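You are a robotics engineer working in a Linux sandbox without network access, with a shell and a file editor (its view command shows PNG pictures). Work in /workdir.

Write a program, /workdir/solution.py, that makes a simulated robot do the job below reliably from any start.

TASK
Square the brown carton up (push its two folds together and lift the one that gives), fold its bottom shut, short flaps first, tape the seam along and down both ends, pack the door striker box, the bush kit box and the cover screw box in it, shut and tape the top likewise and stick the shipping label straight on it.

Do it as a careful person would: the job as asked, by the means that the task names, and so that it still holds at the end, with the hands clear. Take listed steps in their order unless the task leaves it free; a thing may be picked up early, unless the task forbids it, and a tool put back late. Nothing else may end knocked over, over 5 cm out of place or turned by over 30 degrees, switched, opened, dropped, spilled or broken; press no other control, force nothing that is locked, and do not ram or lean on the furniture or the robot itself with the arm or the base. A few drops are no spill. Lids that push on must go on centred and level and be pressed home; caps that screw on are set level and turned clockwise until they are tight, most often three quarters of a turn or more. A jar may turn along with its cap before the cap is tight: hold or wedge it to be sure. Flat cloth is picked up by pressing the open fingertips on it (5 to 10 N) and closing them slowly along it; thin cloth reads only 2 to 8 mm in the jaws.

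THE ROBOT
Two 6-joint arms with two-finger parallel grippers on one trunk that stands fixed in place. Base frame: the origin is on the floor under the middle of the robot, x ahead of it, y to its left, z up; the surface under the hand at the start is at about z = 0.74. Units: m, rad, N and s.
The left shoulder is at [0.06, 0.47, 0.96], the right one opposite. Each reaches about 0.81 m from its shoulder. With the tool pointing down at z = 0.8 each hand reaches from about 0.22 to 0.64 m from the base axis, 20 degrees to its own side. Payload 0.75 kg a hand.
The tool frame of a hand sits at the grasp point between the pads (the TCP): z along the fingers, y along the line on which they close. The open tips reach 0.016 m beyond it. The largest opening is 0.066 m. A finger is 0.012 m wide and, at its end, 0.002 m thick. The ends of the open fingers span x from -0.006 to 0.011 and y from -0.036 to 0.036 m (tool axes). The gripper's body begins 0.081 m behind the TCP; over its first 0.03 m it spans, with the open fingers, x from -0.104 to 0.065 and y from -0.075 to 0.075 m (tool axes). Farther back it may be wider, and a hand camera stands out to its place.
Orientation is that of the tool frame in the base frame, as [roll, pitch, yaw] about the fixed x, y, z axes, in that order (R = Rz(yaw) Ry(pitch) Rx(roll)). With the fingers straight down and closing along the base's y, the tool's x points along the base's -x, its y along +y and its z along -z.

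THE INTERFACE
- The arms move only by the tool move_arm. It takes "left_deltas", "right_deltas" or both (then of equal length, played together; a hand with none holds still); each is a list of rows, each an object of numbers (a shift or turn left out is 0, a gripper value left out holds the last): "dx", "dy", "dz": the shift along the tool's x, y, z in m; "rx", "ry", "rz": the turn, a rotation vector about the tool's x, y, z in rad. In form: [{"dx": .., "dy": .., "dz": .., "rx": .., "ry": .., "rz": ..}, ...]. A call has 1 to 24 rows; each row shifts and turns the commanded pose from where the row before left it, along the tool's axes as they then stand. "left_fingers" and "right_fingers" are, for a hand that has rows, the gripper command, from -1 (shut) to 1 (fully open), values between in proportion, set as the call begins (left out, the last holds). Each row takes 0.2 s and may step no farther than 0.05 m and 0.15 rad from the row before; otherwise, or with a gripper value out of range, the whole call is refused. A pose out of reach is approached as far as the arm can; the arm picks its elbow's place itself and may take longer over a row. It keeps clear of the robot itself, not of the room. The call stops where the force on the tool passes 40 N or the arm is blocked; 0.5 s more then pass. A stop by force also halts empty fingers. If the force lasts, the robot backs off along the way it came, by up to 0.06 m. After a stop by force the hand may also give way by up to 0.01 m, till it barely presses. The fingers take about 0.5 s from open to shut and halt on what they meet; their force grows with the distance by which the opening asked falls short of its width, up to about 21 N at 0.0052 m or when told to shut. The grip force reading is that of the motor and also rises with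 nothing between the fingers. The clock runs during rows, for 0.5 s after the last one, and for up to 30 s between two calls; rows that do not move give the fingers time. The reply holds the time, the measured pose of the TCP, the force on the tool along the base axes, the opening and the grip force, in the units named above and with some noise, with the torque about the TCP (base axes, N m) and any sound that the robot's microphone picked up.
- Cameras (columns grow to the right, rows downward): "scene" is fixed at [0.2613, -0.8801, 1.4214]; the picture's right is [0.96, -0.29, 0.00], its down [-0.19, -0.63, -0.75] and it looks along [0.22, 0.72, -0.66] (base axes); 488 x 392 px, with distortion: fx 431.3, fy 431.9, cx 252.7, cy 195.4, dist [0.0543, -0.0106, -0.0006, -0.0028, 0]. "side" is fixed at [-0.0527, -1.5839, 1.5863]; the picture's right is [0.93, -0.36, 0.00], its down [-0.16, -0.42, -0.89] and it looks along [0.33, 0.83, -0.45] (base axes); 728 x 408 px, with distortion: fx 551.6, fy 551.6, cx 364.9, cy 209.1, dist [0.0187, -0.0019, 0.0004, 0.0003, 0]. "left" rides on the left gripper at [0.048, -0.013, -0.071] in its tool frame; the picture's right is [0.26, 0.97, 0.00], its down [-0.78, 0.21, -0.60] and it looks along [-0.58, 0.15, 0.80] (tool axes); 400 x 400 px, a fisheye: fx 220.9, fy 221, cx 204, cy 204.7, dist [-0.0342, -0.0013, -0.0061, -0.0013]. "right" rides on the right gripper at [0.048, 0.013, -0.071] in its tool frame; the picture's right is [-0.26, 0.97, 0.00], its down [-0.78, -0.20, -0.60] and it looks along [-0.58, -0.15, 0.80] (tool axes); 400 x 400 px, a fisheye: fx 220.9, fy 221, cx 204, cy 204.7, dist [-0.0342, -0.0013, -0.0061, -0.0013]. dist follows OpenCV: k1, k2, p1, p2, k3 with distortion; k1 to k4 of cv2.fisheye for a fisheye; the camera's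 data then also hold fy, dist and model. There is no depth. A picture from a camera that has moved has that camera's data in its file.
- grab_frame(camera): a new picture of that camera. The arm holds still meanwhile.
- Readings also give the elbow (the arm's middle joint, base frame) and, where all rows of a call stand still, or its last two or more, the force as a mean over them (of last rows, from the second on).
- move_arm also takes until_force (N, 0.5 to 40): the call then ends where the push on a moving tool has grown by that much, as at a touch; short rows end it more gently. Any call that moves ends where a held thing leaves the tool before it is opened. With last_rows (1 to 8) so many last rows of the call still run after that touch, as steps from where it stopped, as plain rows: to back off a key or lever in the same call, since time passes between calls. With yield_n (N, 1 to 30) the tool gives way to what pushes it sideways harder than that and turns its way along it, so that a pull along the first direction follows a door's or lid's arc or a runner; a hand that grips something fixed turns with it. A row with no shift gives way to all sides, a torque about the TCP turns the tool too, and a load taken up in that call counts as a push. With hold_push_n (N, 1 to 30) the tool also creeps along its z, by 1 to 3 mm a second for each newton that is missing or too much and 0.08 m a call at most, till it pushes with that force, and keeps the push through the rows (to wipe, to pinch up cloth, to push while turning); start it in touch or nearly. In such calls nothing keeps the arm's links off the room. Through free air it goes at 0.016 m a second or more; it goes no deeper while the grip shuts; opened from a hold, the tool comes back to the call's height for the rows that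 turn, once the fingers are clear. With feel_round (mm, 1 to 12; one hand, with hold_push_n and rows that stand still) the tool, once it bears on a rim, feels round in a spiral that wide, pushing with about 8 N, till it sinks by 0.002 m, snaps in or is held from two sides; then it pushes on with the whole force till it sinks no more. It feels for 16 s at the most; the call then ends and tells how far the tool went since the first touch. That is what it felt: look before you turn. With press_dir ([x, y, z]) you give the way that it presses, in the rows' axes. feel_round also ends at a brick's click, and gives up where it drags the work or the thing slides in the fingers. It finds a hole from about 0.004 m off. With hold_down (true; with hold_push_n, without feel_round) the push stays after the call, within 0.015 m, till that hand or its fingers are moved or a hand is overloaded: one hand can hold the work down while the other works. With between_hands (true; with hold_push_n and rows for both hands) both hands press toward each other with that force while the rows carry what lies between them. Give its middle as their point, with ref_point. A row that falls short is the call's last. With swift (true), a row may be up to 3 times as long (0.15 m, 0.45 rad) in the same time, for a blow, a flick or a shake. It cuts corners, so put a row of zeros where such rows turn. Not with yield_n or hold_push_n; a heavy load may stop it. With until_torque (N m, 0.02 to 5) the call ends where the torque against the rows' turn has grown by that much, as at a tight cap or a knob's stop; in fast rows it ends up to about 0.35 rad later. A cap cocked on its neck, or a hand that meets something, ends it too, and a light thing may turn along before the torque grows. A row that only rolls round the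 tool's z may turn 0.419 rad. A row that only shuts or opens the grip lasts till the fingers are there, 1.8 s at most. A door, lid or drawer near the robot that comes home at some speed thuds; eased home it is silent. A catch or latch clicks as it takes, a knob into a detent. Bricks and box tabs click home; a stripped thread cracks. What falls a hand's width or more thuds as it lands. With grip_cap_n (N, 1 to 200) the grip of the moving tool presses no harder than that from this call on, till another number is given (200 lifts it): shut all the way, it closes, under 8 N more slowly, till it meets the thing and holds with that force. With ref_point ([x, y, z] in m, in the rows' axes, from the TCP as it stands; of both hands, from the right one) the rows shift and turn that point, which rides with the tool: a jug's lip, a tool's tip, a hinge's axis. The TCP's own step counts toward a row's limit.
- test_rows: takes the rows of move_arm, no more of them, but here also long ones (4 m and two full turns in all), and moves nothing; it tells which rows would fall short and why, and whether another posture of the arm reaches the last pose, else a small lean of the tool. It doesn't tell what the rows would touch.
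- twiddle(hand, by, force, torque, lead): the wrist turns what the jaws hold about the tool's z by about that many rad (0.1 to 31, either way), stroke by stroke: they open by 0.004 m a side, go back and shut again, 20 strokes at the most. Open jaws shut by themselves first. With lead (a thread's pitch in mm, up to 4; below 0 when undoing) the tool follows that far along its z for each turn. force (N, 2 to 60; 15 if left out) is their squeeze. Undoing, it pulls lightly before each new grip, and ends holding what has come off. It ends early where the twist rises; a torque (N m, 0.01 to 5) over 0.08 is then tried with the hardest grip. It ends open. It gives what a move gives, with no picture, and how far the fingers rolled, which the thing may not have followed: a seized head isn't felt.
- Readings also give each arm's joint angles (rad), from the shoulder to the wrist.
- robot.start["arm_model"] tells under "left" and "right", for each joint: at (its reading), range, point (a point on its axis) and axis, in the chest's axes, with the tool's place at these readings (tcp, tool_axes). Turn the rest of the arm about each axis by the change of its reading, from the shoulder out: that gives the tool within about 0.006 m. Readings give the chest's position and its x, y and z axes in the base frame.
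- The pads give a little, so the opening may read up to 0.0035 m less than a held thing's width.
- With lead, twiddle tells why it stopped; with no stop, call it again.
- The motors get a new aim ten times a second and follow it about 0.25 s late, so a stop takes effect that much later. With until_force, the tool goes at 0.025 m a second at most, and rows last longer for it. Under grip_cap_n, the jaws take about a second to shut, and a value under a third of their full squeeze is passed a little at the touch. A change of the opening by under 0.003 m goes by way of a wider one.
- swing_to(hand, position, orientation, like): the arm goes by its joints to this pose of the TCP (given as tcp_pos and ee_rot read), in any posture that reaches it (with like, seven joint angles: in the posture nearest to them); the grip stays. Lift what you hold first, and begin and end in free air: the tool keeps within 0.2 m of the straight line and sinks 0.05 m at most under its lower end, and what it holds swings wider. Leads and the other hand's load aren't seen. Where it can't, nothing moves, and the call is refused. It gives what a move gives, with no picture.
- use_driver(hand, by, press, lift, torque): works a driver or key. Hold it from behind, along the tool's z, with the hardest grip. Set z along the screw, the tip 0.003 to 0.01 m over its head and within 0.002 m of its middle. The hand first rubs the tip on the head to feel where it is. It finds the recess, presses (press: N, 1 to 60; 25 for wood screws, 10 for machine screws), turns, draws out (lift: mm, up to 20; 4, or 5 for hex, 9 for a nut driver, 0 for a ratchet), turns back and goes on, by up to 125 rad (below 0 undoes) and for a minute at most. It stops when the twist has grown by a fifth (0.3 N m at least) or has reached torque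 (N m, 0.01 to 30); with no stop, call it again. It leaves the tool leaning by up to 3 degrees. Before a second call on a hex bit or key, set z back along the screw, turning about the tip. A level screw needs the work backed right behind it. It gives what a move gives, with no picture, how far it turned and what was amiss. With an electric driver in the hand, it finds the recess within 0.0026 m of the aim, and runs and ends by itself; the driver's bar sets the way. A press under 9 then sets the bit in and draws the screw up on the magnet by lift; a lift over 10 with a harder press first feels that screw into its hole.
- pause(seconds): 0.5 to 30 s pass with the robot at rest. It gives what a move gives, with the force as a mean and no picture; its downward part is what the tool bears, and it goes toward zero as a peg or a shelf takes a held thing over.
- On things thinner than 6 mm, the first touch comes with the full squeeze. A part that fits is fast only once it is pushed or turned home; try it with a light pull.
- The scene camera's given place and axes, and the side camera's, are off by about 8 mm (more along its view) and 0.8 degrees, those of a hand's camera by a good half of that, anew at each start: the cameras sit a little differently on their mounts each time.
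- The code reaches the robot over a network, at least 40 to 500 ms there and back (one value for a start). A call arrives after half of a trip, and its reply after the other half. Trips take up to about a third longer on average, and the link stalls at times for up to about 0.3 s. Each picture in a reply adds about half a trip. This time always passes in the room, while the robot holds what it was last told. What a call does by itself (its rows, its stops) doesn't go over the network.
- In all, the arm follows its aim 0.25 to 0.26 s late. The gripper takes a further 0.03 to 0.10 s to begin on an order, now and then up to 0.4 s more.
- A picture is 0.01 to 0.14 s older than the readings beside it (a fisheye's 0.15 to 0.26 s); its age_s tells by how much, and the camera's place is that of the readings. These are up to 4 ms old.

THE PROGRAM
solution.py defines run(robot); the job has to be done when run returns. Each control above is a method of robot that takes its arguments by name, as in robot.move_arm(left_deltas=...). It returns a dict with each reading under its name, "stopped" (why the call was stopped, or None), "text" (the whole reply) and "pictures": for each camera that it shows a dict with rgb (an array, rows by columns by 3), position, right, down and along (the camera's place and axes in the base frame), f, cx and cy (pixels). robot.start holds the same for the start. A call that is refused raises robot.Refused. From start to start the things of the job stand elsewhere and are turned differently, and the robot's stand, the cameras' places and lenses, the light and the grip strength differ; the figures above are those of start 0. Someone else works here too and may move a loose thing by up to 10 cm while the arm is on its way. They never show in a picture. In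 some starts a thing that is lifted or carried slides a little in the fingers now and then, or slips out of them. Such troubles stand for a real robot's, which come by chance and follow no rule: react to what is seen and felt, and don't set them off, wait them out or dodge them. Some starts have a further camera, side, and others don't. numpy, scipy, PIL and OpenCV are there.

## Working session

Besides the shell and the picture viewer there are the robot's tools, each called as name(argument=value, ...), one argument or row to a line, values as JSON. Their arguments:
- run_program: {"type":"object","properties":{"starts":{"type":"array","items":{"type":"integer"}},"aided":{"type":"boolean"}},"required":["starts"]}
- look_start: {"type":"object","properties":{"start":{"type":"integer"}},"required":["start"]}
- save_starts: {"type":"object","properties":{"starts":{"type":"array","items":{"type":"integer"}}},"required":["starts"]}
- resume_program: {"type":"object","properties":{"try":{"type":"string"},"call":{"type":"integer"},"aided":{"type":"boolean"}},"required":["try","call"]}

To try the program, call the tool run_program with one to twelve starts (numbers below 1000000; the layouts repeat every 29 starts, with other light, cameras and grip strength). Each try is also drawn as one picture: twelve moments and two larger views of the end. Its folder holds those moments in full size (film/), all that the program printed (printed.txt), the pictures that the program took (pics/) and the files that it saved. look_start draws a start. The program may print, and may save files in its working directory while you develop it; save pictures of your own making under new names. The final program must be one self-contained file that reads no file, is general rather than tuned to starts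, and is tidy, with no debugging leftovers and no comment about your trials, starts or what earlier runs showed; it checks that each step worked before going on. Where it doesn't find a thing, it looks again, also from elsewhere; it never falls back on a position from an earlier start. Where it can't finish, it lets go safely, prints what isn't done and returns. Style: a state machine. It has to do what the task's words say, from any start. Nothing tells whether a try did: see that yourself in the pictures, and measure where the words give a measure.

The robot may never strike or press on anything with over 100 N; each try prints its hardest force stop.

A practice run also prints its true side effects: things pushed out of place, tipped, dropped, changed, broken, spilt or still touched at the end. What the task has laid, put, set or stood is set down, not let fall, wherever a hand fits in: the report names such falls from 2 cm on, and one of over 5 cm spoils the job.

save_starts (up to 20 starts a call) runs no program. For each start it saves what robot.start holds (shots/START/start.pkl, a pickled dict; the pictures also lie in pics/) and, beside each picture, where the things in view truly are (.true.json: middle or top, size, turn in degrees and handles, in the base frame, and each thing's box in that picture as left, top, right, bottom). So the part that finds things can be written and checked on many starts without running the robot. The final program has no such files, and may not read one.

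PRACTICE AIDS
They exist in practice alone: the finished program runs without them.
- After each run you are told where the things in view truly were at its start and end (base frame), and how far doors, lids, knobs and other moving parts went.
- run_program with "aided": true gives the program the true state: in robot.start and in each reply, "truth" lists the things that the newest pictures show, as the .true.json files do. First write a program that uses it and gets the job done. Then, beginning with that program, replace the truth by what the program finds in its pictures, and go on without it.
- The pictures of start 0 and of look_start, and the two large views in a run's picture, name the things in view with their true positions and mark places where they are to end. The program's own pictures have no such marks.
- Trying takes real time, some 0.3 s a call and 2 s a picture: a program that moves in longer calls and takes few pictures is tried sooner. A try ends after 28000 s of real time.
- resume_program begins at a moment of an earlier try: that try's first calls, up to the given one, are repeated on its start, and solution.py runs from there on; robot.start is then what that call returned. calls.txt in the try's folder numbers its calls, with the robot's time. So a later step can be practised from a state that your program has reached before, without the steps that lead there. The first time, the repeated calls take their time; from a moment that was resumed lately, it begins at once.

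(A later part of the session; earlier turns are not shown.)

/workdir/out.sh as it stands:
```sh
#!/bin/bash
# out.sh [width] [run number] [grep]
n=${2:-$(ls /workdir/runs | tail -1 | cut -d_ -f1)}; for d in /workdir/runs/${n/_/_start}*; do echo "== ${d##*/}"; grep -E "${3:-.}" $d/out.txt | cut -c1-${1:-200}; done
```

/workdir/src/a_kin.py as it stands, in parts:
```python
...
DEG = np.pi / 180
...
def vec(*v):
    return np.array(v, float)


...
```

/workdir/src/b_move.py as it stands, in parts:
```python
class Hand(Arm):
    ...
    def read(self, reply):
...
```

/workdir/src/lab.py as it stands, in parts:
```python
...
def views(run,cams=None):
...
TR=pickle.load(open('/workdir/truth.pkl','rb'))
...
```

```bash
cd /workdir; ./out.sh 170 | tail -130; cat src/c_cam.py src/f_see.py
```

```text
== 074_start18
[17] fold_short_flaps #363 t789 r0
  #364 L329 l(300,50,1032)e(0,-1,2)F(0,0,-2)g0.0 r(433,-233,1026)e(-1,1,0)F(2,1,-2)g0.0
  #368 L333 l(344,-28,819)e(4,-2,5)F(-1,3,3)g0.0 r(409,-149,819)e(-3,3,2)F(-2,1,4)g0.0
  #370 T yaw-61 tilt90 bbf=90 fbf=90 ftf=-1 lbf=89.7 ltf=125.3 lw=87.8 rbf=89.7 rtf=128 rw=87.8
  #371 L336 l(304,47,957)e(0,-1,-1)F(3,-4,-1)g0.0 r(448,-224,957)e(1,0,-1)F(0,1,-4)g0.0
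  #372 L337 l(304,47,957)e(-1,1,-2)F(2,-3,-2)g65.8 r(448,-224,957)e(1,-1,2)F(-1,0,-2)g66.1
  #379 carton True (376,-89) 28.4 op87 (-1,82,-1,82) | T yaw-61 tilt90 bbf=90 ftf=-1 lbf=89.7 ltf=75.3 lw=87.8 rbf=89.7 rtf=77 rw=87.8
[18] fold_long_flaps #379 t828 r35
  #380 L343 l(260,55,1009)e(1,0,3)F(0,0,-2)g39.5 r(415,-242,1022)e(1,-1,1)F(5,0,1)g66.1
  #384 L347 l(395,37,903)e(0,2,0)F(-2,3,2)g39.5 r(350,-103,886)e(-1,1,0)F(0,0,1)g66.1
  #386 L384 l(395,37,903)e(0,-1,-1)F(-3,5,1)g2.4
  #387 T yaw-61 tilt90 bbf=90 fbf=90 lbf=89.7 ltf=75.3 lw=87.8 rbf=89.7 rtf=77 rw=87.8
  #388 L351 r(350,-103,843)e(1,-1,0)F(0,0,3)g61.9
  #389 L352 l(353,14,877)e(2,-1,1)F(-1,3,6)g2.4
  #390 T yaw-61 tilt90 bbf=90 fbf=90 ftf=52.4 lbf=89.7 ltf=94.6 lw=87.8 rbf=89.7 rtf=92.1 rw=87.8
  #391 L354 r(350,-103,981)e(0,0,-2)F(-1,0,-2)g40.3
  #392 L355 l(344,9,854)e(1,-2,4)F(-2,5,10)g2.4
  #394 L359 r(357,-214,903)e(-1,-1,0)F(4,0,-4)g40.3
  #395 L384 r(357,-214,903)e(-1,-1,1)F(5,-1,0)g2.4
  #396 L363 r(408,-186,854)e(0,0,2)F(-6,-1,3)g2.4 l(344,9,854)e(1,-3,4)F(0,3,7)g2.8
  #398 T yaw-61 tilt90 bbf=90 btf=76.5 fbf=90 ftf=74.8 lbf=89.7 ltf=89.3 lw=87.8 rbf=89.7 rtf=89.3 rw=87.8
  #399 L367 l(353,14,877)e(0,-3,0)F(3,-4,1)g2.4
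  #400 L368 l(353,14,877)e(0,-2,-1)F(1,-2,-4)g20.3
  #401 L369 l(328,68,933)e(-1,-3,-1)F(1,-3,-4)g20.3
  #402 L372 l(328,68,933)e(-1,-2,-1)F(2,-3,-3)g66.1
  #405 L373 l(378,2,912)e(-1,0,0)F(1,0,2)g66.1
  #406 L374 l(339,-19,871)e(6,4,5)F(0,6,10)g66.1
  #407 T yaw-61 tilt90 bbf=89.9 btf=76.6 fbf=90 ftf=69.4 lbf=89.7 ltf=89.1 lw=87.8 rbf=89.7 rtf=89.3 rw=87.8
  #408 L376 r(408,-186,854)e(1,0,3)F(-2,-3,5)g6.6
  #409 L377 r(436,-239,856)e(-1,0,0)F(-5,-1,3)g7.0
  #410 L378 l(337,-20,864)e(6,3,2)F(2,-1,13)g65.5 r(455,-274,906)e(-1,0,-1)F(0,-1,-3)g7.0
  #414 carton True (375,-91) 28.2 op87 (85,90,86,90) | T yaw-61 tilt90 bbf=90 btf=87.6 fbf=90 ftf=86.4 lbf=89.7 ltf=89.6 lw=87.8 rbf=89.7 rtf=89.6 rw=87.8
[19] take_gun #414 t897 r122
  #419 measure tape gun True (479,-421) 11 err (-4,-2)-1.2
[20] tape_seam #424 t927 r166
  #428 L465 r(520,-337,920)e(-3,4,1)F(5,-3,-8)g21.7 heard: rip
  #429 L470 r(520,-337,960)e(-2,4,2)F(5,-4,-8)g21.7 heard: rip
  #431 L473 r(467,-239,1041)e(0,1,-2)F(2,0,3)g21.7 heard: rip
   land [-0.0011 -0.0996  0.0108]
  #432 L477 r(419,-150,1041)e(-2,0,-2)F(-2,-4,3)g21.7 heard: rip, rip
   mid [-0.0025  0.0014  0.0099]
  #436 L482 r(352,-24,1052)e(0,1,-3)F(-1,-4,2)g21.7 heard: rip, rip, rip
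   end [-0.001   0.1032  0.0088]
  #437 L484 r(258,151,976)e(1,-2,0)F(0,-9,-3)g21.7 heard: rip
   round [-0.0001  0.1273 -0.0107]
   far [ 0.0002  0.125  -0.0117]
  #442 L489 r(250,166,948)e(8,-3,0)F(-2,3,-2)g22.0 heard: rip
   far [ 0.004   0.1195 -0.0125]
   far [ 0.0049  0.1159 -0.0302]
   far [ 0.006   0.1145 -0.0476]
  #445 T yaw-61 tilt90 bbf=90 btf=89.8 fbf=90 ftf=90.1 lbf=89.7 ltf=89.8 lw=87.8 rbf=89.7 rtf=89.8
  #446 L495 r(281,107,973)e(6,-3,-7)F(0,9,-8)g22.0 heard: snap
early False  rip rip rip rip, rip rip, rip, rip rip rip snap
[21] put_gun_back #449 t987 r268
  #462 carton True (376,-92) 28.3 op87 (90,90,91,90) | T yaw-61 tilt90 bbf=90 btf=89.7 fbf=90 ftf=90.1 lbf=89.7 ltf=89.8 lw=87.8 rtf=89.8 rw=87.8
[22] take_label #462 t1013 r291
  #464 T yaw-61 tilt90 btf=89.7 ftf=90.1 ltf=89.8 lw=87.8 rtf=89.8 rw=87.8
END t1013 r293


# ---------------------------------------------------------------- cameras

class View:
    """A picture, with its lens and the place it was taken from."""

    def __init__(self, picture, hand=None, robot_shape=np.zeros((0, 4))):
        self.rgb = np.ascontiguousarray(picture['rgb'])
        self.f = vec(picture['f'], picture.get('fy', picture['f']))
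        self.c = vec(picture['cx'], picture['cy'])
        self.k = np.array(picture.get('dist', np.zeros(5)), float)
        self.fisheye = picture.get('model') == 'fisheye'
        self.hand, self.q, self.gap = hand, hand and hand.q.copy(), hand and hand.gap
        self.pose = Pose(picture['position'], axes(picture['along'], x=picture['right']))
        self.place()
        self.cover = balls(self.pose.inv, robot_shape)
        self.cover = self.cover[np.linalg.norm(self.cover[:, :3], axis=1) > self.cover[:, 3] + 0.005]

    def place(self):
        if self.hand:
            self.pose = self.hand.true_pose(self.q) @ self.hand.lens

    def stretch(self, angle):
        t, k = np.minimum(angle, 1.35) ** 2, self.k
        return 1 + t * (k[0] + t * (k[1] + t * (k[2] + t * k[3])))

    def distort(self, xy):
        k, x, y = self.k, xy[..., 0], xy[..., 1]
        r = np.minimum(x * x + y * y, 2)
        g = 1 + r * (k[0] + r * (k[1] + r * k[4]))
        return np.stack([x * g + 2 * k[2] * x * y + k[3] * (r + 2 * x * x),
                         y * g + k[2] * (r + 2 * y * y) + 2 * k[3] * x * y], -1)

    def project(self, points):
        p = self.pose.inv(points)
        if self.fisheye:
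            r = np.hypot(p[..., 0], p[..., 1]) + 1e-12
            angle = np.arctan2(r, p[..., 2])
            return p[..., :2] * (angle * self.stretch(angle) / r)[..., None] * self.f + self.c
        return self.distort(p[..., :2] / np.maximum(p[..., 2:], 1e-3)) * self.f + self.c

    def rays(self, pixels):
        seen = (np.asarray(pixels, float) - self.c) / self.f
        if self.fisheye:
            angle = r = np.linalg.norm(seen, axis=-1, keepdims=True) + 1e-12
            for _ in range(10):
                angle = r / self.stretch(angle)
            d = np.concatenate([seen * np.sin(angle) / r, np.cos(angle)], -1)
        else:
            xy = seen
            for _ in range(6):
                xy = xy + seen - self.distort(xy)
            d = np.concatenate([xy, np.ones_like(xy[..., :1])], -1)
        return d / np.linalg.norm(d, axis=-1, keepdims=True) @ self.pose.R.T

    def on_level(self, pixels, z):
        d = self.rays(pixels)
        return self.pose.p + d * (z - self.pose.p[2]) / d[..., 2:]

    def sample(self, image, points):
        uv = self.project(points).astype(np.float32)
        return cv2.remap(image, uv[..., 0], uv[..., 1], cv2.INTER_LINEAR)

    def shows(self, points):
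        """Which of the points are in the picture, with no part of the robot before them."""
        pixels, p = self.project(points), self.pose.inv(points)
        inside = (pixels > 5).all(1) & (pixels < vec(*self.rgb.shape[1::-1]) - 6).all(1)
        depth = np.linalg.norm(p, axis=1, keepdims=True)
        nearest = np.clip(p / depth @ self.cover[:, :3].T, 0, depth)[..., None] * (p / depth)[:, None]
        free = np.linalg.norm(nearest - self.cover[:, :3], axis=2) > self.cover[:, 3] * 1.1
        return inside & (p[:, 2] > 0.45 * depth[:, 0]) & free.all(1)


# ---------------------------------------------------------------- finding and measuring

TINTS = {'brown': (1, 0, -1), 'red': (1, -1.3, 0.3), 'green': (-0.7, 1, -0.3), 'blue': (-0.7, -0.3, 1),
         'white': (0, 0.3, 0.7)}
SEARCH_MIN, SEARCH_MAX = vec(0.2, -0.85), vec(0.95, 0.5)


def tint(view, colour):
    """A picture that is the brighter the more a pixel has of the colour."""
    return cv2.GaussianBlur(view.rgb.astype(np.float32) @ np.float32(TINTS[colour]), (0, 0), 0.7)


def level_grid(low, high, step, z):
    xs, ys = np.meshgrid(np.arange(low[0], high[0], step), np.arange(low[1], high[1], step))
    return np.dstack([xs, ys, np.full_like(xs, z)])


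def colour_mask(view, colour):
    rgb = cv2.GaussianBlur(view.rgb.astype(np.float32), (0, 0), 0.7) + 10
    seen = view.sample(rgb, level_grid((0.27, -0.7), (0.75, 0.4), 0.01, BENCH)).reshape(-1, 3)
    grey = seen[(seen.min(1) > 65) & (seen.max(1) < 1.3 * seen.min(1))]
    r, g, b = np.log(rgb / (np.median(grey, 0) if len(grey) > 50 else 150)).transpose(2, 0, 1)
    masks = {'brown': (r - b > 0.3) & (r - b < 1.0) & (r - g > 0.1) & (r - g < 0.45) & (g - b > 0.12) & (r > -0.6),
             'red': (r - g > 0.45) & (g - b < 0.4 * (r - g)),
             'green': (g - r > 0.17) & (g - b > 0.1),
             'blue': (b - r > 0.35) & (b - g > 0.14),
             'white': (r > 0.18) & (b > 0)}
    return masks[colour].astype(np.uint8)


def blobs(view, mask, z, least, most):
    """The patches of a mask that lie over the bench and cover a fitting area: (middle, filled patch)."""
    for contour in cv2.findContours(mask, cv2.RETR_EXTERNAL, cv2.CHAIN_APPROX_SIMPLE)[0]:
        hull = cv2.convexHull(contour)[:, 0]
        if len(hull) < 3 or view.rays(hull)[:, 2].max() > -0.1:
            continue
        ground = view.on_level(hull, z)
        middle = (ground.min(0) + ground.max(0)) / 2
        if least < cv2.contourArea(np.float32(ground[:, :2])) < most \
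                and (middle[:2] > SEARCH_MIN).all() and (middle[:2] < SEARCH_MAX).all():
            yield middle, cv2.fillConvexPoly(np.zeros_like(mask), hull, 1)


def match(view, mask, faces_at, near, span, yaws, step, rim):
    """Where on the bench, within `span` of `near`, a shape best covers a mask: (score up to 1, place)."""
    level = np.vstack(faces_at(on_bench(0, 0, 0)))[:, 2].mean()
    lens, shadows = view.pose.p, []
    for yaw in yaws:
        faces = faces_at(on_bench(near[0], near[1], yaw))
        shadows.append([(lens + (f - lens) * (level - lens[2]) / (f[:, 2:] - lens[2]))[:, :2] - near[:2] for f in faces])
    half = int((max(np.abs(np.vstack(s)).max() for s in shadows) + rim) / step) + 1
    low = near[:2] - span
    ground = view.sample(mask.astype(np.float32), level_grid(low - half * step, near[:2] + span + half * step, step, level))
    best = -1.0, None
    for yaw, shadow in zip(yaws, shadows):
        inside = np.zeros((2 * half + 1, 2 * half + 1), np.float32)
        for face in shadow:
            cv2.fillConvexPoly(inside, np.int32((face / step + half) * 16), 1, shift=4)
        around = cv2.dilate(inside, np.ones((2 * int(rim / step) + 1,) * 2)) - inside
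        scores = cv2.matchTemplate(ground, inside / inside.sum() - 0.6 * around / around.sum(), cv2.TM_CCORR)
        _, score, _, cell = cv2.minMaxLoc(scores)
        if score > best[0]:
            best = score, on_bench(*(low + vec(*cell) * step), yaw)
    return best


def outline(view, faces):
    """Points on the outline of a shape that the robot does not hide: weights of its corners, and outward normals."""
    corners, weights, runs = np.vstack(faces), [], []
    canvas = np.zeros((view.rgb.shape[0] * 4, view.rgb.shape[1] * 4), np.uint8)
    spacing, pick, first = norm(np.ptp(corners, axis=0)) / 45, np.eye(len(corners)), 0
    for face in faces:
        border = []
        for k in range(len(face)):
            a, b = first + k, first + (k + 1) % len(face)
            count = int(norm(corners[b] - corners[a]) / spacing) + 1
            shares = (np.arange(count)[:, None] + 0.5) / count
            weights.append(pick[a] * (1 - shares) + pick[b] * shares)
            runs.append(np.tile(corners[b] - corners[a], (count, 1)))
            border += [corners[a], weights[-1] @ corners]
        first += len(face)
        cv2.fillPoly(canvas, [np.int32(np.clip(view.project(np.vstack(border)), -2000, 2000) * 64)], 1, shift=4)
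    weights = np.vstack(weights)
    points = weights @ corners
    pixels = view.project(points)
    run = view.project(points + np.vstack(runs) * 0.01) - pixels
    normals = run[:, ::-1] * (1, -1) / (np.linalg.norm(run, axis=1, keepdims=True) + 1e-9)
    behind, ahead = (cv2.remap(canvas, np.float32((pixels + s * 0.5 * normals) * 4)[None], None, cv2.INTER_NEAREST)[0]
                     for s in (-1, 1))
    keep = (behind != ahead) & view.shows(points)
    return weights[keep], (normals * (1.0 * behind - ahead)[:, None])[keep]


def edges(image, pixels, normals, reach):
    """How far along each normal the picture falls off most steeply, and whether it does so clearly."""
    steps = np.arange(-reach - 1, reach + 1.1, 0.25)
    profiles = cv2.remap(image, np.float32(pixels[:, None] + normals[:, None] * steps[:, None]), None,
                         cv2.INTER_LINEAR, borderMode=cv2.BORDER_REPLICATE)
    fall = profiles[:, :-8] - profiles[:, 8:]
    best = (fall * (1 - 0.3 * (steps[4:-4] / reach) ** 2)).argmax(1)
    return steps[best + 4], fall[np.arange(len(best)), best] > 6


class Fit:
    """Lays the outline of `build(values)` on the edges in some views. `spread` is how far the guess may be off;
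    `shares` tells for each view how much of the outline was met, `doubt` how well each value is known."""

    def __init__(self, views, colour, build, guess, spread, reaches=(24, 12, 6, 3, 3)):
        guess, spread = np.array(guess, float), np.array(spread, float)
        images = [tint(view, colour) for view in views]
        x = np.zeros(len(guess))
        for reach in reaches:
            faces, found = build(guess + x * spread), []
            for view, image in zip(views, images):
                weights, normals = outline(view, faces)
                pixels = view.project(weights @ np.vstack(faces))
                off, clear = edges(image, pixels, normals, reach) if len(pixels) else (pixels[:, 0], np.zeros(0, bool))
                found.append((weights[clear], normals[clear], ((pixels * normals).sum(1) + off)[clear], len(clear)))

            def misses(x):
                corners = np.vstack(build(guess + x * spread))
                return [(view.project(w @ corners) * n).sum(1) - at for view, (w, n, at, _) in zip(views, found)]

            miss = np.concatenate(misses(x))
            slope = np.stack([np.concatenate(misses(x + d)) - miss for d in np.eye(len(x)) * 1e-3], 1) * 1e3
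            step = np.zeros(len(x))
            for scale in np.geomspace(reach, max(reach / 8, 0.6), 15):
                trust = slope.T / (1 + ((miss + slope @ step) / scale) ** 2) ** 2 / (3 * scale) ** 2
                knowledge = trust @ slope + np.eye(len(x))
                step = -np.linalg.solve(knowledge, trust @ miss + x)
            x = x + step
        slack = [0.8 + 0.0006 * view.f[0] / norm(np.vstack(faces).mean(0) - view.pose.p) for view in views]
        met, self.counts = np.array([(np.abs(m) < s).sum() for m, s in zip(misses(x), slack)]), np.array([f[3] for f in found])
        self.values, self.doubt = guess + x * spread, np.sqrt(np.diag(np.linalg.inv(knowledge))) * spread
        self.shares, self.share = met / np.maximum(self.counts, 1), met.sum() / max(self.counts.sum(), 20)


def flat_values(place):
    return vec(place.p[0], place.p[1], place.yaw)


def fit_place(views, colour, faces_at, place):
    lift = Z * (place.p[2] - BENCH)
    fit = Fit(views, colour, lambda v: faces_at(on_bench(*v[:3]) + lift + Z * v[3]), [*flat_values(place), 0], (0.03, 0.03, 0.3, 0.0006))
    return fit, on_bench(*fit.values[:3]) + lift


def turns(first, last, step):
    return np.arange(first, last, step) * DEG


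def best_of(matches, least):
    score, place = max(matches, key=lambda m: m[0], default=(0, None))
    return place if score > least else None


def spot_flat(view):
    middle, span = (SEARCH_MIN + SEARCH_MAX) / 2, (SEARCH_MAX - SEARCH_MIN) / 2
    return best_of([match(view, colour_mask(view, 'brown'), flat_faces, middle, span, turns(0, 180, 3), 0.005, 0.02)], 0.5)


def right_way_round(views, place):
    """The flat carton fits its outline both ways round; the dark slots between its upper flaps tell which it is."""
    def slots(place):
        darkness = 0.0
        for view in views:
            for v in (-0.11, -0.095, -0.08, -0.065, 0.065, 0.08, 0.095, 0.11):
                line = place(np.linspace((0.028, v, 0.011), (0.052, v, 0.011), 25))
                if view.shows(line).all():
                    red = view.sample(view.rgb, line[None])[0, :, 0]
                    darkness += 1 - red.min() / (np.median(red) + 1)
        return darkness

    return max((place, place @ Pose(X * 2 * HALF_WIDE, rz(np.pi))), key=slots)


def spot_box(view, colour, size, avoid):
    top, found = size[0] * size[1], []
    mask = cv2.morphologyEx(colour_mask(view, colour), cv2.MORPH_CLOSE, np.ones((5, 5)))
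    for middle, patch in blobs(view, mask, BENCH + size[2] / 2, 0.15 * top, 4.5 * top):
        if all(block.distance(np.r_[middle, 0.025][None]) > 0 for block in avoid):
            found.append(match(view, patch, lambda p: cuboid(p, size), middle, 0.04, turns(0, 180, 7.5), 0.002, 0.01))
    return best_of(found, 0.2)


def spot_gun(view):
    mask = colour_mask(view, 'red')
    return best_of([match(view, mask, lying_gun_faces, middle, 0.1, turns(0, 360, 5), 0.003, 0.012)
                    for middle, _ in blobs(view, mask, BENCH + 0.05, 0.002, 0.02)], 0.35)


def spot_label(view):
    """The label's place has its x toward the feeder, whose dark top shows round it."""
    white = cv2.morphologyEx(colour_mask(view, 'white'), cv2.MORPH_CLOSE, np.ones((5, 5)))
    light, found = view.rgb.max(2), []
    border = np.array([(x, y, FEEDER[2]) for x in (-0.01, 0.02, 0.05, 0.07) for y in (-0.048, 0.048)] + [(0.068, 0, FEEDER[2])])
    for middle, patch in blobs(view, white, BENCH + FEEDER[2], 0.003, 0.012):
        score, place = match(view, patch, label_faces, middle, 0.03, turns(-88, 90, 4), 0.002, 0.008)
        found.append((score - view.sample(light, place(border)[None]).mean() / light[patch > 0].mean(), place))
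    return best_of(found, 0.15)


def spot_leaflet(view):
    white = cv2.morphologyEx(colour_mask(view, 'white'), cv2.MORPH_OPEN, np.ones((3, 3)))
    found = []
    for near, patch in blobs(view, white, BENCH + 0.13, 0.04, 0.5):
        for span in (0.25, 0.05):
            score, place = match(view, patch, leaflet_faces, near, span, turns(-60, 61, 4), 0.006, 0.03)
            near = place.p
        found.append((score, place))
    return best_of(found, 0.3)


ARM_SPREAD = vec(10, 10, 10, 40, 40, 40, 6, 6, 4, 8, 8, 4, 4, 4, 8, 8) * 1e-3


def calibrate(views, place, reaches):
    """Fits the errors of the arms that took the views, and the place of the flat carton that they show."""
    hands = list(dict.fromkeys(view.hand for view in views))

    def build(values):
        for hand, errors in zip(hands, values[3:].reshape(-1, 16)):
            hand.set_errors(errors)
        for view in views:
            view.place()
        return flat_faces(on_bench(*values[:3]))

    fit = Fit(views, 'brown', build, np.r_[flat_values(place), np.zeros(16 * len(hands))],
              np.r_[0.02, 0.02, 0.03, np.tile(ARM_SPREAD, len(hands))], reaches)
    return fit, on_bench(*fit.values[:3])


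def mounting(view, place):
    """Where a fixed camera truly is, from the flat carton at a known place."""
    given = view.pose

    def build(values):
        view.pose = Pose(given.p + values[:3], rot(values[3:]) @ given.R)
        return flat_faces(place)

    fit = Fit([view], 'brown', build, np.zeros(6), [0.01] * 3 + [0.015] * 3, (20, 8, 3, 3))
    return view.pose if fit.share > 0.5 else given


def most_telling(arm, postures, count):
    """The postures whose pictures pin down an arm's errors best."""
    probes = [Arm(arm.side) for _ in ARM_SPREAD]
    for probe, errors in zip(probes, np.diag(ARM_SPREAD)):
        probe.set_errors(errors)
    plain, gains = Arm(arm.side), []
    for q in postures:
        moves = [(plain.true_pose(q) @ plain.lens).inv @ probe.true_pose(q) @ probe.lens for probe in probes]
        slope = np.array([np.r_[move.p / 0.001, rotvec(move.R) / 0.003] for move in moves])
        gains.append(slope @ slope.T)
    gains, known, chosen = np.array(gains), np.eye(16), []
    for _ in range(count):
        best = np.linalg.slogdet(known + gains)[1].argmax()
        known = known + gains[best]
        gains[best] = 0
        chosen.append(postures[best])
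    return chosen
```

View /workdir/runs/074_start18/film.png

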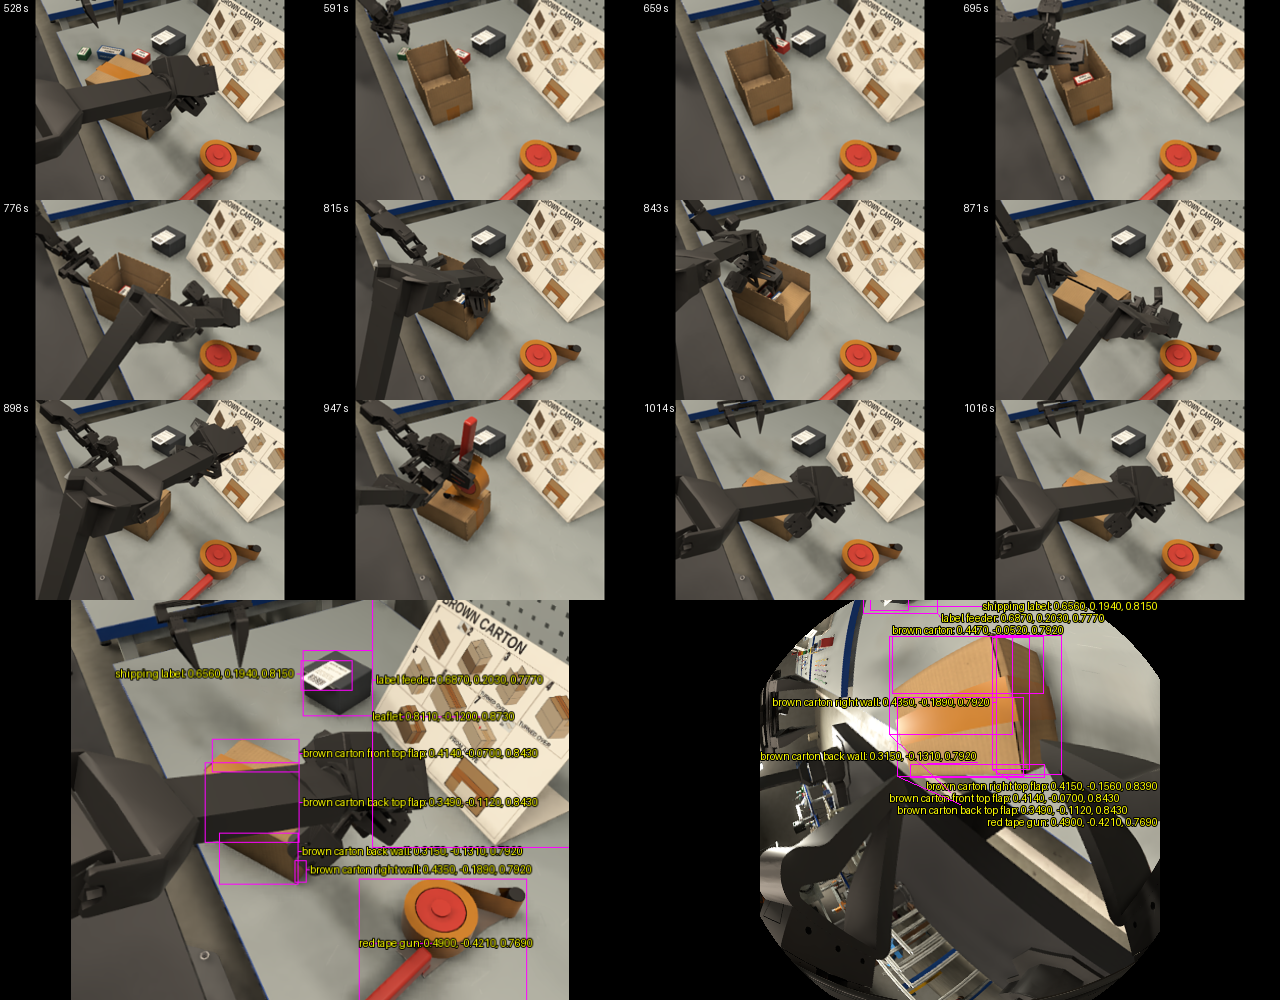

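```bash
cd /workdir; cat src/wrap.py mk.py pv.py; cat src/lab.py; ls runs/066_start18/ runs/066_start18/pics | head -60
```

```text
# ================= development wrapper =================
import pickle, time, sys, types, traceback, os, io
np.set_printoptions(linewidth=220, suppress=True)
class _Pk(pickle.Pickler):
    def persistent_id(s,o):
        if isinstance(o,type) and globals().get(o.__name__) is o and o.__module__==Pose.__module__: return o.__name__
class _Un(pickle.Unpickler):
    def persistent_load(s,n): return globals()[n]
class Proxy:
    def __init__(s,r): s.r=r; s.start=r.start; s.Refused=r.Refused; s.n=0; s.last=None; s.T={}; s.t0=time.time(); s.t=r.start['t']
    def __getattr__(s,k):
        def f(**a):
            if time.time()-s.t0>float(CFG.get('limit',1300)) and k not in('grab_frame','pause'): raise TimeoutError('DEV real-time limit')
            s.n+=1
            try: s.last=getattr(s.r,k)(**a)
            except s.Refused as e: print('   REFUSED',k,str(e)[:150]); raise
            s.t=s.last.get('t',s.t)
            for t in s.last.get('truth') or []: s.T[t['name']]=t
            return s.last
        return f
def _tr(T):
    o=[]
    for t in sorted(T or [],key=lambda t:t['name']):
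        n=t['name']
        if 'now' in t:
            if abs(t['now'])>=1 and n[-9:]!='back wall': o.append(''.join(w[0] for w in n.split()[2:])+'=%g'%t['now'])
        elif n=='brown carton': o.append(f"yaw{t['yaw']:g} tilt{t['tilt']}")
        elif n=='brown carton inside': o.append('in'+str(t.get('centre') or t.get('top')).replace(' ',''))
        elif 'tape' in n and 'gun' not in n: o.append(str({k:v for k,v in t.items() if k!='box'})[:200])
    return ' '.join(o)
def _i(v,k=1): return '('+','.join('%d'%round(x*k) for x in v)+')'
class Dev(Job):
    def __init__(s,robot):
        super().__init__(Proxy(robot)); s.log=[]; s.t0=time.time(); s.name=''; s.k=0
    def take(s,reply,moved):
        aims={h:h.aim for h in moved}; gaps={h:h.gap for h in moved}
        super().take(reply,moved)
        extra=[l[:160] for l in reply['text'].split('\n') if l and not l.startswith(('t:','left_','right_','chest','right joints','left joints','stops so far'))]
        if moved and s.name in CFG.get('v','') and not any(f.name in('travel','settle') for f in traceback.extract_stack()) or reply['stopped'] or any('heard' in l or 'short' in l for l in extra):
            line=[f.lineno-LINE0 for f in traceback.extract_stack() if f.filename==Job.run.__code__.co_filename and LINE0<f.lineno<LINE1][-1:]
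            print('  #%d L%s'%(s.robot.n,line[0] if line else ''),' '.join(h.side[0]+_i(aims[h].p,1e3)+'e'+_i(h.at.p-aims[h].p,1e3)+'F'+_i(h.force)+'g%.1f'%(h.gap*1e3) for h in moved),*extra)
    def picture(s,cam):
        v=super().picture(cam); r=s.robot.last
        s.log.append(dict(kind='pic',cam=cam,n=s.robot.n,state=s.name,pic=r['pictures'][cam],truth=r.get('truth'),q={k:h.q for k,h in s.hands.items()},errors={k:h.errors for k,h in s.hands.items()},gap={k:h.gap for k,h in s.hands.items()},mount=(v.pose.p,v.pose.R)))
        return v
    def snap(s,*cams):
        for c in cams or ['scene']: s.picture(c)
        print('  #%d T'%s.robot.n,_tr(s.robot.last.get('truth')))
    def err(s,name):
        t=s.robot.T.get({FLAT_CARTON:'brown carton',GUN:'red tape gun','label':'shipping label'}.get(name,name)); p=s.places.get(name)
        if t and p is not None: return _i(p.p[:2]-t['centre'][:2],1e3)+'%.1f'%(wrap(p.yaw-(t['yaw']+90*(name=='label'))*DEG,np.pi*(1+(name in(FLAT_CARTON,GUN))))/DEG)
    def measure(s,name,views):
        ok=super().measure(name,views); p=s.places[name]; print('  #%d measure'%s.robot.n,name,ok,_i(p.p[:2],1e3),'%.0f'%(p.yaw/DEG),'err',s.err(name)); return ok
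    def measure_carton(s,views,*a,**k):
        ok=super().measure_carton(views,*a,**k); p=s.places[CARTON]
        print('  #%d carton'%s.robot.n,ok,_i(p.p[:2],1e3),'%.1f'%(p.yaw/DEG),'op%.0f'%(s.opening/DEG),_i(s.flaps/DEG),'| T',_tr(s.robot.last.get('truth'))); return ok
    def learn_arms(s):
        super().learn_arms(); print('  learnt',s.err(FLAT_CARTON),*(_i(h.errors,1e3) for h in s.both))
    def save(s,name):
        d={k:v for k,v in s.__dict__.items() if k not in('robot','log','t0','reply')}
        with open('ck%02d.pkl'%s.k,'wb') as f: _Pk(f).dump((s.robot.n,name,d))
        pickle.dump(s.log,open('log.pkl','wb'))
    def step(s,state):
        s.k+=1; s.name=state.__name__; s.save(s.name)
        print('[%d] %s #%d t%.0f r%.0f'%(s.k,s.name,s.robot.n,s.robot.t,time.time()-s.t0))
        if s.k>s.k0+1 and s.name in CFG.get('stop','').split(',') or sum(s.setbacks.values())-s.s0>int(CFG.get('fails',0)): s.snap(*s.fixed); return None
        return super().step(state)
HOOK
def run(robot):
    o=sys.stdout; sys.stdout=open('out.txt','w',buffering=1); j=Dev(robot); state=None
    try:
        if robot.start['t']>0:
            n,name,d=_Un(open('/workdir/resume.pkl','rb')).load(); j.__dict__.update(d); j.robot.n=n; j.k-=1
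            for h in j.both:
                if norm(h.reading.p-robot.start[h.side+'_tcp_pos'])>0.004: raise Exception('STATE MISMATCH %s'%[_i(robot.start[h.side+'_tcp_pos']-h.reading.p,1e3) for h in j.both])
                h.read(robot.start)
            state=getattr(j,CFG.get('at',name))
        j.k0=j.k; j.s0=sum(j.setbacks.values()); state=state or j.survey
        while state: state=j.step(state)
    except Exception:
        print('\n'.join(l[:170] for l in traceback.format_exc(limit=-4).split('\n') if '^^' not in l)); j.snap(*j.fixed); j.k+=1; j.save('end'); print('[%d] end #%d'%(j.k,j.robot.n))
    finally:
        pickle.dump(j.log,open('log.pkl','wb')); print('END t%.0f r%.0f'%(j.robot.t,time.time()-j.t0)); sys.stdout=o
#!/usr/bin/env python3
# mk.py [from=RUN:K] [stop=state,..] [v=state,..] [at=state] [fails=N] [hook=file] | final
import sys,glob,shutil,re
cfg=dict(a.split('=') for a in sys.argv[1:] if '=' in a)
F=sorted(glob.glob('/workdir/src/[a-z]_*.py')); S=[open(f).read() for f in F]; src=''.join(S)
if 'final' not in sys.argv:
    l0=''.join(S[:-1]).count('\n')
    src+=f'\nCFG={cfg!r}; LINE0={l0}; LINE1={src.count(chr(10))}'+open('/workdir/src/wrap.py').read().replace('HOOK',open('/workdir/'+cfg['hook']).read() if 'hook' in cfg else '')
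else: src=re.sub(r'.*# DEV\n','',src)
compile(src,'solution.py','exec'); open('/workdir/solution.py','w').write(src)
if 'from' in cfg:
    r,k=cfg['from'].split(':'); d,=glob.glob(f'/workdir/runs/{r.replace("_","_start")}'+('' if '_' in r else '_*'))
    shutil.copy(f'{d}/ck{int(k):02d}.pkl','/workdir/resume.pkl'); print(d.split('/')[-1],[l for l in open(d+'/out.txt') if l.startswith(f'[{k}]')])
print('built',src.count('\n'),'lines')
#!/usr/bin/env python3
# pv.py RUN COLS SCALE n[:x0,y0,x1,y1] ... | a-b | state[:cam] : shows logged pictures by call number
import sys,glob,pickle,numpy as np,cv2,re
from PIL import Image
r=sys.argv[1]; d,=glob.glob(f'/workdir/runs/{r.replace("_","_start")}'+('' if '_' in r else '_*')); L=pickle.load(open(d+'/log.pkl','rb')); ims=[]; k=float(sys.argv[3])
for a in sys.argv[4:]:
    a,_,c=a.partition(':')
    if re.match(r'\d',a): lo,hi=map(int,(a.split('-')*2)[:2]); S=[l for l in L if lo<=l['n']<=hi]
    else: S=[l for l in L if l['state']==a]
    if c.isalpha(): S=[l for l in S if l['cam']==c]; c=''
    for l in S:
        im=l['pic']['rgb']
        if c: x0,y0,x1,y1=map(int,c.split(',')); im=im[y0:y1,x0:x1]
        z=k*400/im.shape[1]; im=cv2.resize(np.ascontiguousarray(im),None,fx=z,fy=z,interpolation=cv2.INTER_CUBIC if z>1 else cv2.INTER_AREA)
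        cv2.putText(im,f"{l['n']} {l['cam']}",(2,12),0,0.45,(255,255,0)); ims.append(im)
cols=min(int(sys.argv[2]),len(ims)); H=max(i.shape[0] for i in ims); W=max(i.shape[1] for i in ims); M=np.zeros((H*-(-len(ims)//cols),W*cols,3),np.uint8)
for n,i in enumerate(ims): M[n//cols*H:n//cols*H+i.shape[0],n%cols*W:n%cols*W+i.shape[1]]=i
Image.fromarray(M).save('/workdir/v/m.png')
# offline helper: everything in one namespace
import pickle,glob,json,sys,os,types
from PIL import Image
for _f in sorted(glob.glob('/workdir/src/[a-z]_*.py')): exec(compile(open(_f).read(),_f,'exec'))
np.set_printoptions(linewidth=200,suppress=True)
_m=types.ModuleType('devpose'); _m.Pose=Pose; sys.modules['devpose']=_m
def views(run,cams=None):
    out=[]
    for l in pickle.load(open(sorted(glob.glob('/workdir/runs/'+(run.replace('_','_start') if '_' in run and 'start' not in run else run+'*')))[0]+'/log.pkl','rb')):
        if l['kind']!='pic' or (cams and l['cam'] not in cams): continue
        hs={}
        for k in HANDS:
            if 'q' in l: h=Arm(k); h.set_errors(l['errors'][k]); h.q=l['q'][k]; h.gap=l['gap'][k]
            else: h=Hand(k,l['r'])
            hs[k]=h
        v=View(l['pic'],hs.get(l['cam']),np.vstack([arm_shape(h,h.q,h.gap) for h in hs.values()])); v.hands=hs; v.truth={t['name']:t for t in l.get('truth') or []}; v.cam=l['cam']; v.n=l.get('n'); v.pose=Pose(*l['mount']) if 'mount' in l else v.pose; v.log=l; out.append(v)
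    return out
def show(ims,cols,scale=1):
    ims=[cv2.resize(i if i.ndim==3 else np.dstack([i]*3),None,fx=scale,fy=scale,interpolation=cv2.INTER_AREA if scale<1 else cv2.INTER_CUBIC) for i in map(lambda i:np.clip(i,0,255).astype(np.uint8),ims)]
    H=max(i.shape[0] for i in ims); W=max(i.shape[1] for i in ims); M=np.zeros((H*-(-len(ims)//cols),W*cols,3),np.uint8)
    for n,i in enumerate(ims): M[n//cols*H:n//cols*H+i.shape[0],n%cols*W:n%cols*W+i.shape[1]]=i
    Image.fromarray(M).save('/workdir/v/m.png')
tip=vec(0,0,0.016); G=0.066
def gunR(h,n,phi):
    gz=-vec(np.cos(h*DEG),np.sin(h*DEG),0); t=-np.cross(gz,n)
    return axes(gz,x=np.cos(phi*DEG)*n+np.sin(phi*DEG)*t)
GH=Pose((-0.052,-0.017,-0.005),aim(0,56,0))
GUNS=np.vstack([rod((-0.14,-0.017,0),(-0.04,-0.017,0),0.019,5),[(0.031+0.026*np.cos(a),0.008+0.026*np.sin(a),0,0.031) for a in np.arange(8)*np.pi/4],[(0.1,-0.03,0,0.03),(0.135,-0.043,0.012,0.018),(0.135,-0.043,-0.012,0.018)]])
GC=Pose((-0.056,-0.017,-0.009),aim(180,90,0))
def wd(a,p): return norm(p.p-p.R[:,2]*HAND-a.shoulder)
def flap(out,hinge,a,r,off=0.002):
    a=a*DEG; return hinge+r*(Z*np.cos(a)-out*np.sin(a))+off*(out*np.cos(a)+Z*np.sin(a))
def trace(arm,poses,point=tip):
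    q,c=arm.entry(poses,point=point)
    if q is None: return None
    Q=[q]; lean=0
    for a,b in zip(poses,poses[1:]):
        n=int(max(a.apart(b)[0]/0.02,a.apart(b)[1]/0.1))+1
        for k in range(n):
            p=a.toward(b,(k+1)/n); q=arm.follow(p,q,point)
            if q is None: return None
            lean=max(lean,arm.true_pose(q).apart(p)[1])
        Q.append(q)
    return np.array(Q),lean/DEG
import time
TR=pickle.load(open('/workdir/truth.pkl','rb'))
def shot(s,cam='scene'):
    st=pickle.load(open(f'/workdir/shots/{s}/start.pkl','rb')); hs={h:Hand(h,st) for h in HANDS}
    if cam not in st['pictures']: return None
    return View(st['pictures'][cam],hs.get(cam),np.vstack([arm_shape(h,h.q,h.gap) for h in hs.values()]))
def draw(v,faces,im=None,col=(0,255,0),k=1):
    if im is None: im=cv2.resize(v.rgb,None,fx=k,fy=k,interpolation=cv2.INTER_CUBIC)
    w,n=outline(v,faces)
    for a in v.project(w@np.vstack(faces)): x,y=np.round((a+0.5)*k-0.5).astype(int); im[y,x]=col
    return im
def perr(p,t,period=np.pi,off=0):
    if p is None: return 'NONE'
    return '%d,%d,%d'%(*((p.p[:2]-t['centre'][:2])*1e3).round(),round(wrap(p.yaw-(t['yaw']+off)*DEG,period)/DEG))
runs/066_start18/:
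calls.txt
ck01.pkl
ck02.pkl
ck03.pkl
ck04.pkl
ck05.pkl
ck06.pkl
ck07.pkl
film
film.png
log.pkl
out.txt
pics
printed.txt
solution.py

runs/066_start18/pics:
000_left.json
000_left.png
000_right.json
000_right.png
000_scene.json
000_scene.png
000_side.json
000_side.png
005_scene.json
005_scene.png
008_left.json
008_left.png
013_left.json
013_left.png
017_left.json
017_left.png
021_left.json
021_left.png
026_left.json
026_left.png
031_left.json
031_left.png
035_left.json
035_left.png
041_right.json
041_right.png
046_right.json
046_right.png
051_right.json
051_right.png
055_right.json
055_right.png
060_right.json
060_right.png
064_right.json
064_right.png
069_right.json
069_right.png
072_scene.json
072_scene.png
073_side.json
073_side.png
```

```bash
cd /workdir; cat > /tmp/l.py <<'E'
import json,glob
import numpy as np
for s in range(29):
    d={}
    for f in glob.glob(f'shots/{s}/pics/*.true.json'):
        j=json.load(open(f))
        for t in (j if isinstance(j,list) else j.get('things',j)):
            d[t['name']]=t
    l=d['shipping label']; lf=d['leaflet']
    p=np.array(l.get('middle',l.get('top')))
    print(s,p.round(3),l.get('turn',l.get('turn_deg')), 'r=%.3f'%np.hypot(p[0]-.06,p[1]-.47), 'head %.0f'%np.degrees(np.arctan2(p[1]-.47,p[0]-.06)), 'leaf',np.round(lf['middle'],2),lf.get('turn',lf.get('turn_deg')))
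print(l, d['label feeder'])
E
python3 /tmp/l.py
```

```text
Traceback (most recent call last):
  File "/tmp/l.py", line 9, in <module>
    l=d['shipping label']; lf=d['leaflet']
                              ~^^^^^^^^^^^
KeyError: 'leaflet'
```

```bash
cd /workdir; export OMP_NUM_THREADS=1 OPENBLAS_NUM_THREADS=1; cat > /tmp/l.py <<'E'
exec(open('/workdir/src/lab.py').read())
for s in range(29):
    d=TR[s]; l=d['shipping label']; lf=d.get('leaflet')
    p=np.array(l['centre']); ax=(l['yaw']+90)
    e=p-0.05*vec(np.cos(ax*DEG),np.sin(ax*DEG),0)
    print(s,p.round(3),'axis %.0f'%ax, 'end r=%.3f'%np.hypot(e[0]-.06,e[1]-.47), 'head %.0f'%np.degrees(np.arctan2(e[1]-.47,e[0]-.06)),'rR=%.3f'%np.hypot(e[0]-.06,e[1]+.47), 'leaf',lf and (np.round(lf['centre'],2),lf['yaw']))
print(l, d['label feeder'])
vs=[v for v in views('066_18') if v.log['state']=='survey']
print([(v.n,v.cam) for v in vs])
E
python3 /tmp/l.py; grep measure runs/066_start18/out.txt | head
```

```text
0 [ 0.594 -0.036  0.815] axis 15 end r=0.711 head -47 rR=0.643 leaf None
1 [0.63  0.077 0.815] axis 30 end r=0.672 head -38 rR=0.742 leaf None
2 [0.579 0.089 0.815] axis -10 end r=0.599 head -38 rR=0.737 leaf None
3 [0.552 0.192 0.815] axis -23 end r=0.515 head -30 rR=0.814 leaf None
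4 [0.653 0.192 0.815] axis -13 end r=0.606 head -26 rR=0.866 leaf None
5 [0.61  0.164 0.815] axis 29 end r=0.604 head -33 rR=0.793 leaf None
6 [0.588 0.13  0.815] axis 0 end r=0.587 head -35 rR=0.767 leaf None
7 [0.541 0.253 0.815] axis 13 end r=0.489 head -28 rR=0.833 leaf None
8 [0.634 0.176 0.815] axis 23 end r=0.614 head -31 rR=0.819 leaf None
9 [0.575 0.057 0.815] axis -33 end r=0.610 head -39 rR=0.729 leaf None
10 [0.648 0.117 0.815] axis 1 end r=0.644 head -33 rR=0.796 leaf None
11 [0.615 0.209 0.815] axis -11 end r=0.565 head -26 rR=0.854 leaf None
12 [0.59  0.011 0.815] axis -6 end r=0.661 head -43 rR=0.683 leaf None
13 [0.588 0.13  0.815] axis 0 end r=0.587 head -35 rR=0.767 leaf None
14 [0.614 0.166 0.815] axis 36 end r=0.612 head -33 rR=0.795 leaf None
15 [0.417 0.202 0.815] axis 36 end r=0.434 head -43 rR=0.716 leaf None
16 [0.614 0.156 0.815] axis 28 end r=0.611 head -34 rR=0.789 leaf None
17 [0.613 0.189 0.815] axis 23 end r=0.589 head -31 rR=0.816 leaf None
18 [0.656 0.194 0.815] axis 17 end r=0.620 head -28 rR=0.850 leaf None
19 [0.575 0.259 0.815] axis -6 end r=0.509 head -24 rR=0.869 leaf None
20 [0.587 0.221 0.815] axis -22 end r=0.533 head -26 rR=0.857 leaf None
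21 [0.615 0.149 0.815] axis -28 end r=0.591 head -30 rR=0.821 leaf None
22 [0.552 0.124 0.815] axis -7 end r=0.558 head -38 rR=0.746 leaf None
23 [0.538 0.13  0.815] axis 0 end r=0.547 head -38 rR=0.737 leaf None
24 [0.638 0.08  0.815] axis 0 end r=0.656 head -36 rR=0.762 leaf None
25 [0.505 0.102 0.815] axis -15 end r=0.532 head -42 rR=0.707 leaf None
26 [0.588 0.13  0.815] axis 0 end r=0.587 head -35 rR=0.767 leaf None
27 [0.504 0.021 0.815] axis 17 end r=0.610 head -49 rR=0.620 leaf (array([ 0.81, -0.38,  0.87]), -106.0)
28 [0.574 0.247 0.815] axis 28 end r=0.531 head -28 rR=0.838 leaf None
{'name': 'shipping label', 'centre': [0.574, 0.247, 0.815], 'size': [0.064, 0.1, 0.0], 'yaw': -62.0, 'tilt': 0, 'foot_top_z': [0.814, 0.816], 'box': [185, 211, 239, 262]} {'name': 'label feeder', 'centre': [0.603, 0.262, 0.777], 'size': [0.12, 0.118, 0.075], 'yaw': -62.0, 'tilt': 0, 'foot_top_z': [0.74, 0.815], 'box': [176, 198, 255, 277]}
[(4, 'scene'), (7, 'left'), (10, 'left'), (13, 'left'), (16, 'left'), (20, 'left'), (24, 'left'), (27, 'left'), (31, 'right'), (35, 'right'), (39, 'right'), (42, 'right'), (46, 'right'), (49, 'right'), (53, 'right'), (55, 'scene'), (56, 'side'), (59, 'right'), (62, 'left'), (65, 'left'), (68, 'left'), (71, 'left')]
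  #59 measure tape gun True (479,-416) 9 err (-5,0)-0.5
  #62 measure label True (651,193) 16 err (-5,-1)-0.8
  #65 measure cover screw box True (316,330) 48 err (-4,0)-1.3
  #68 measure bush kit box True (531,182) 119 err (-5,-1)2.1
  #71 measure door striker box True (348,178) 109 err (-4,0)0.9
  #75 measure door striker box True (348,178) 109 err (-4,0)0.7
  #91 measure flat carton True (387,-70) -86 err (-6,-2)-0.1
```

```bash
cd /workdir; ./pv.py 066_18 3 1.1 62 62:120,60,280,220 68:100,0,400,300; python3 - <<'E'
from PIL import Image
a=Image.open('/workdir/v/m.png')
import glob
b=Image.open('/workdir/runs/074_start18/film/'+sorted(__import__('os').listdir('/workdir/runs/074_start18/film'))[1]); print(b.size, sorted(__import__('os').listdir('/workdir/runs/074_start18/film')))
E
ls v/ | head -50
```

```text
(640, 400) ['00_528s.png', '01_591s.png', '02_659s.png', '03_695s.png', '04_776s.png', '05_815s.png', '06_843s.png', '07_871s.png', '08_898s.png', '09_947s.png', '10_1014s.png', '11_1016s.png']
m.png
scenes0.png
scenes1.png
scenes2.png
sides.png
```

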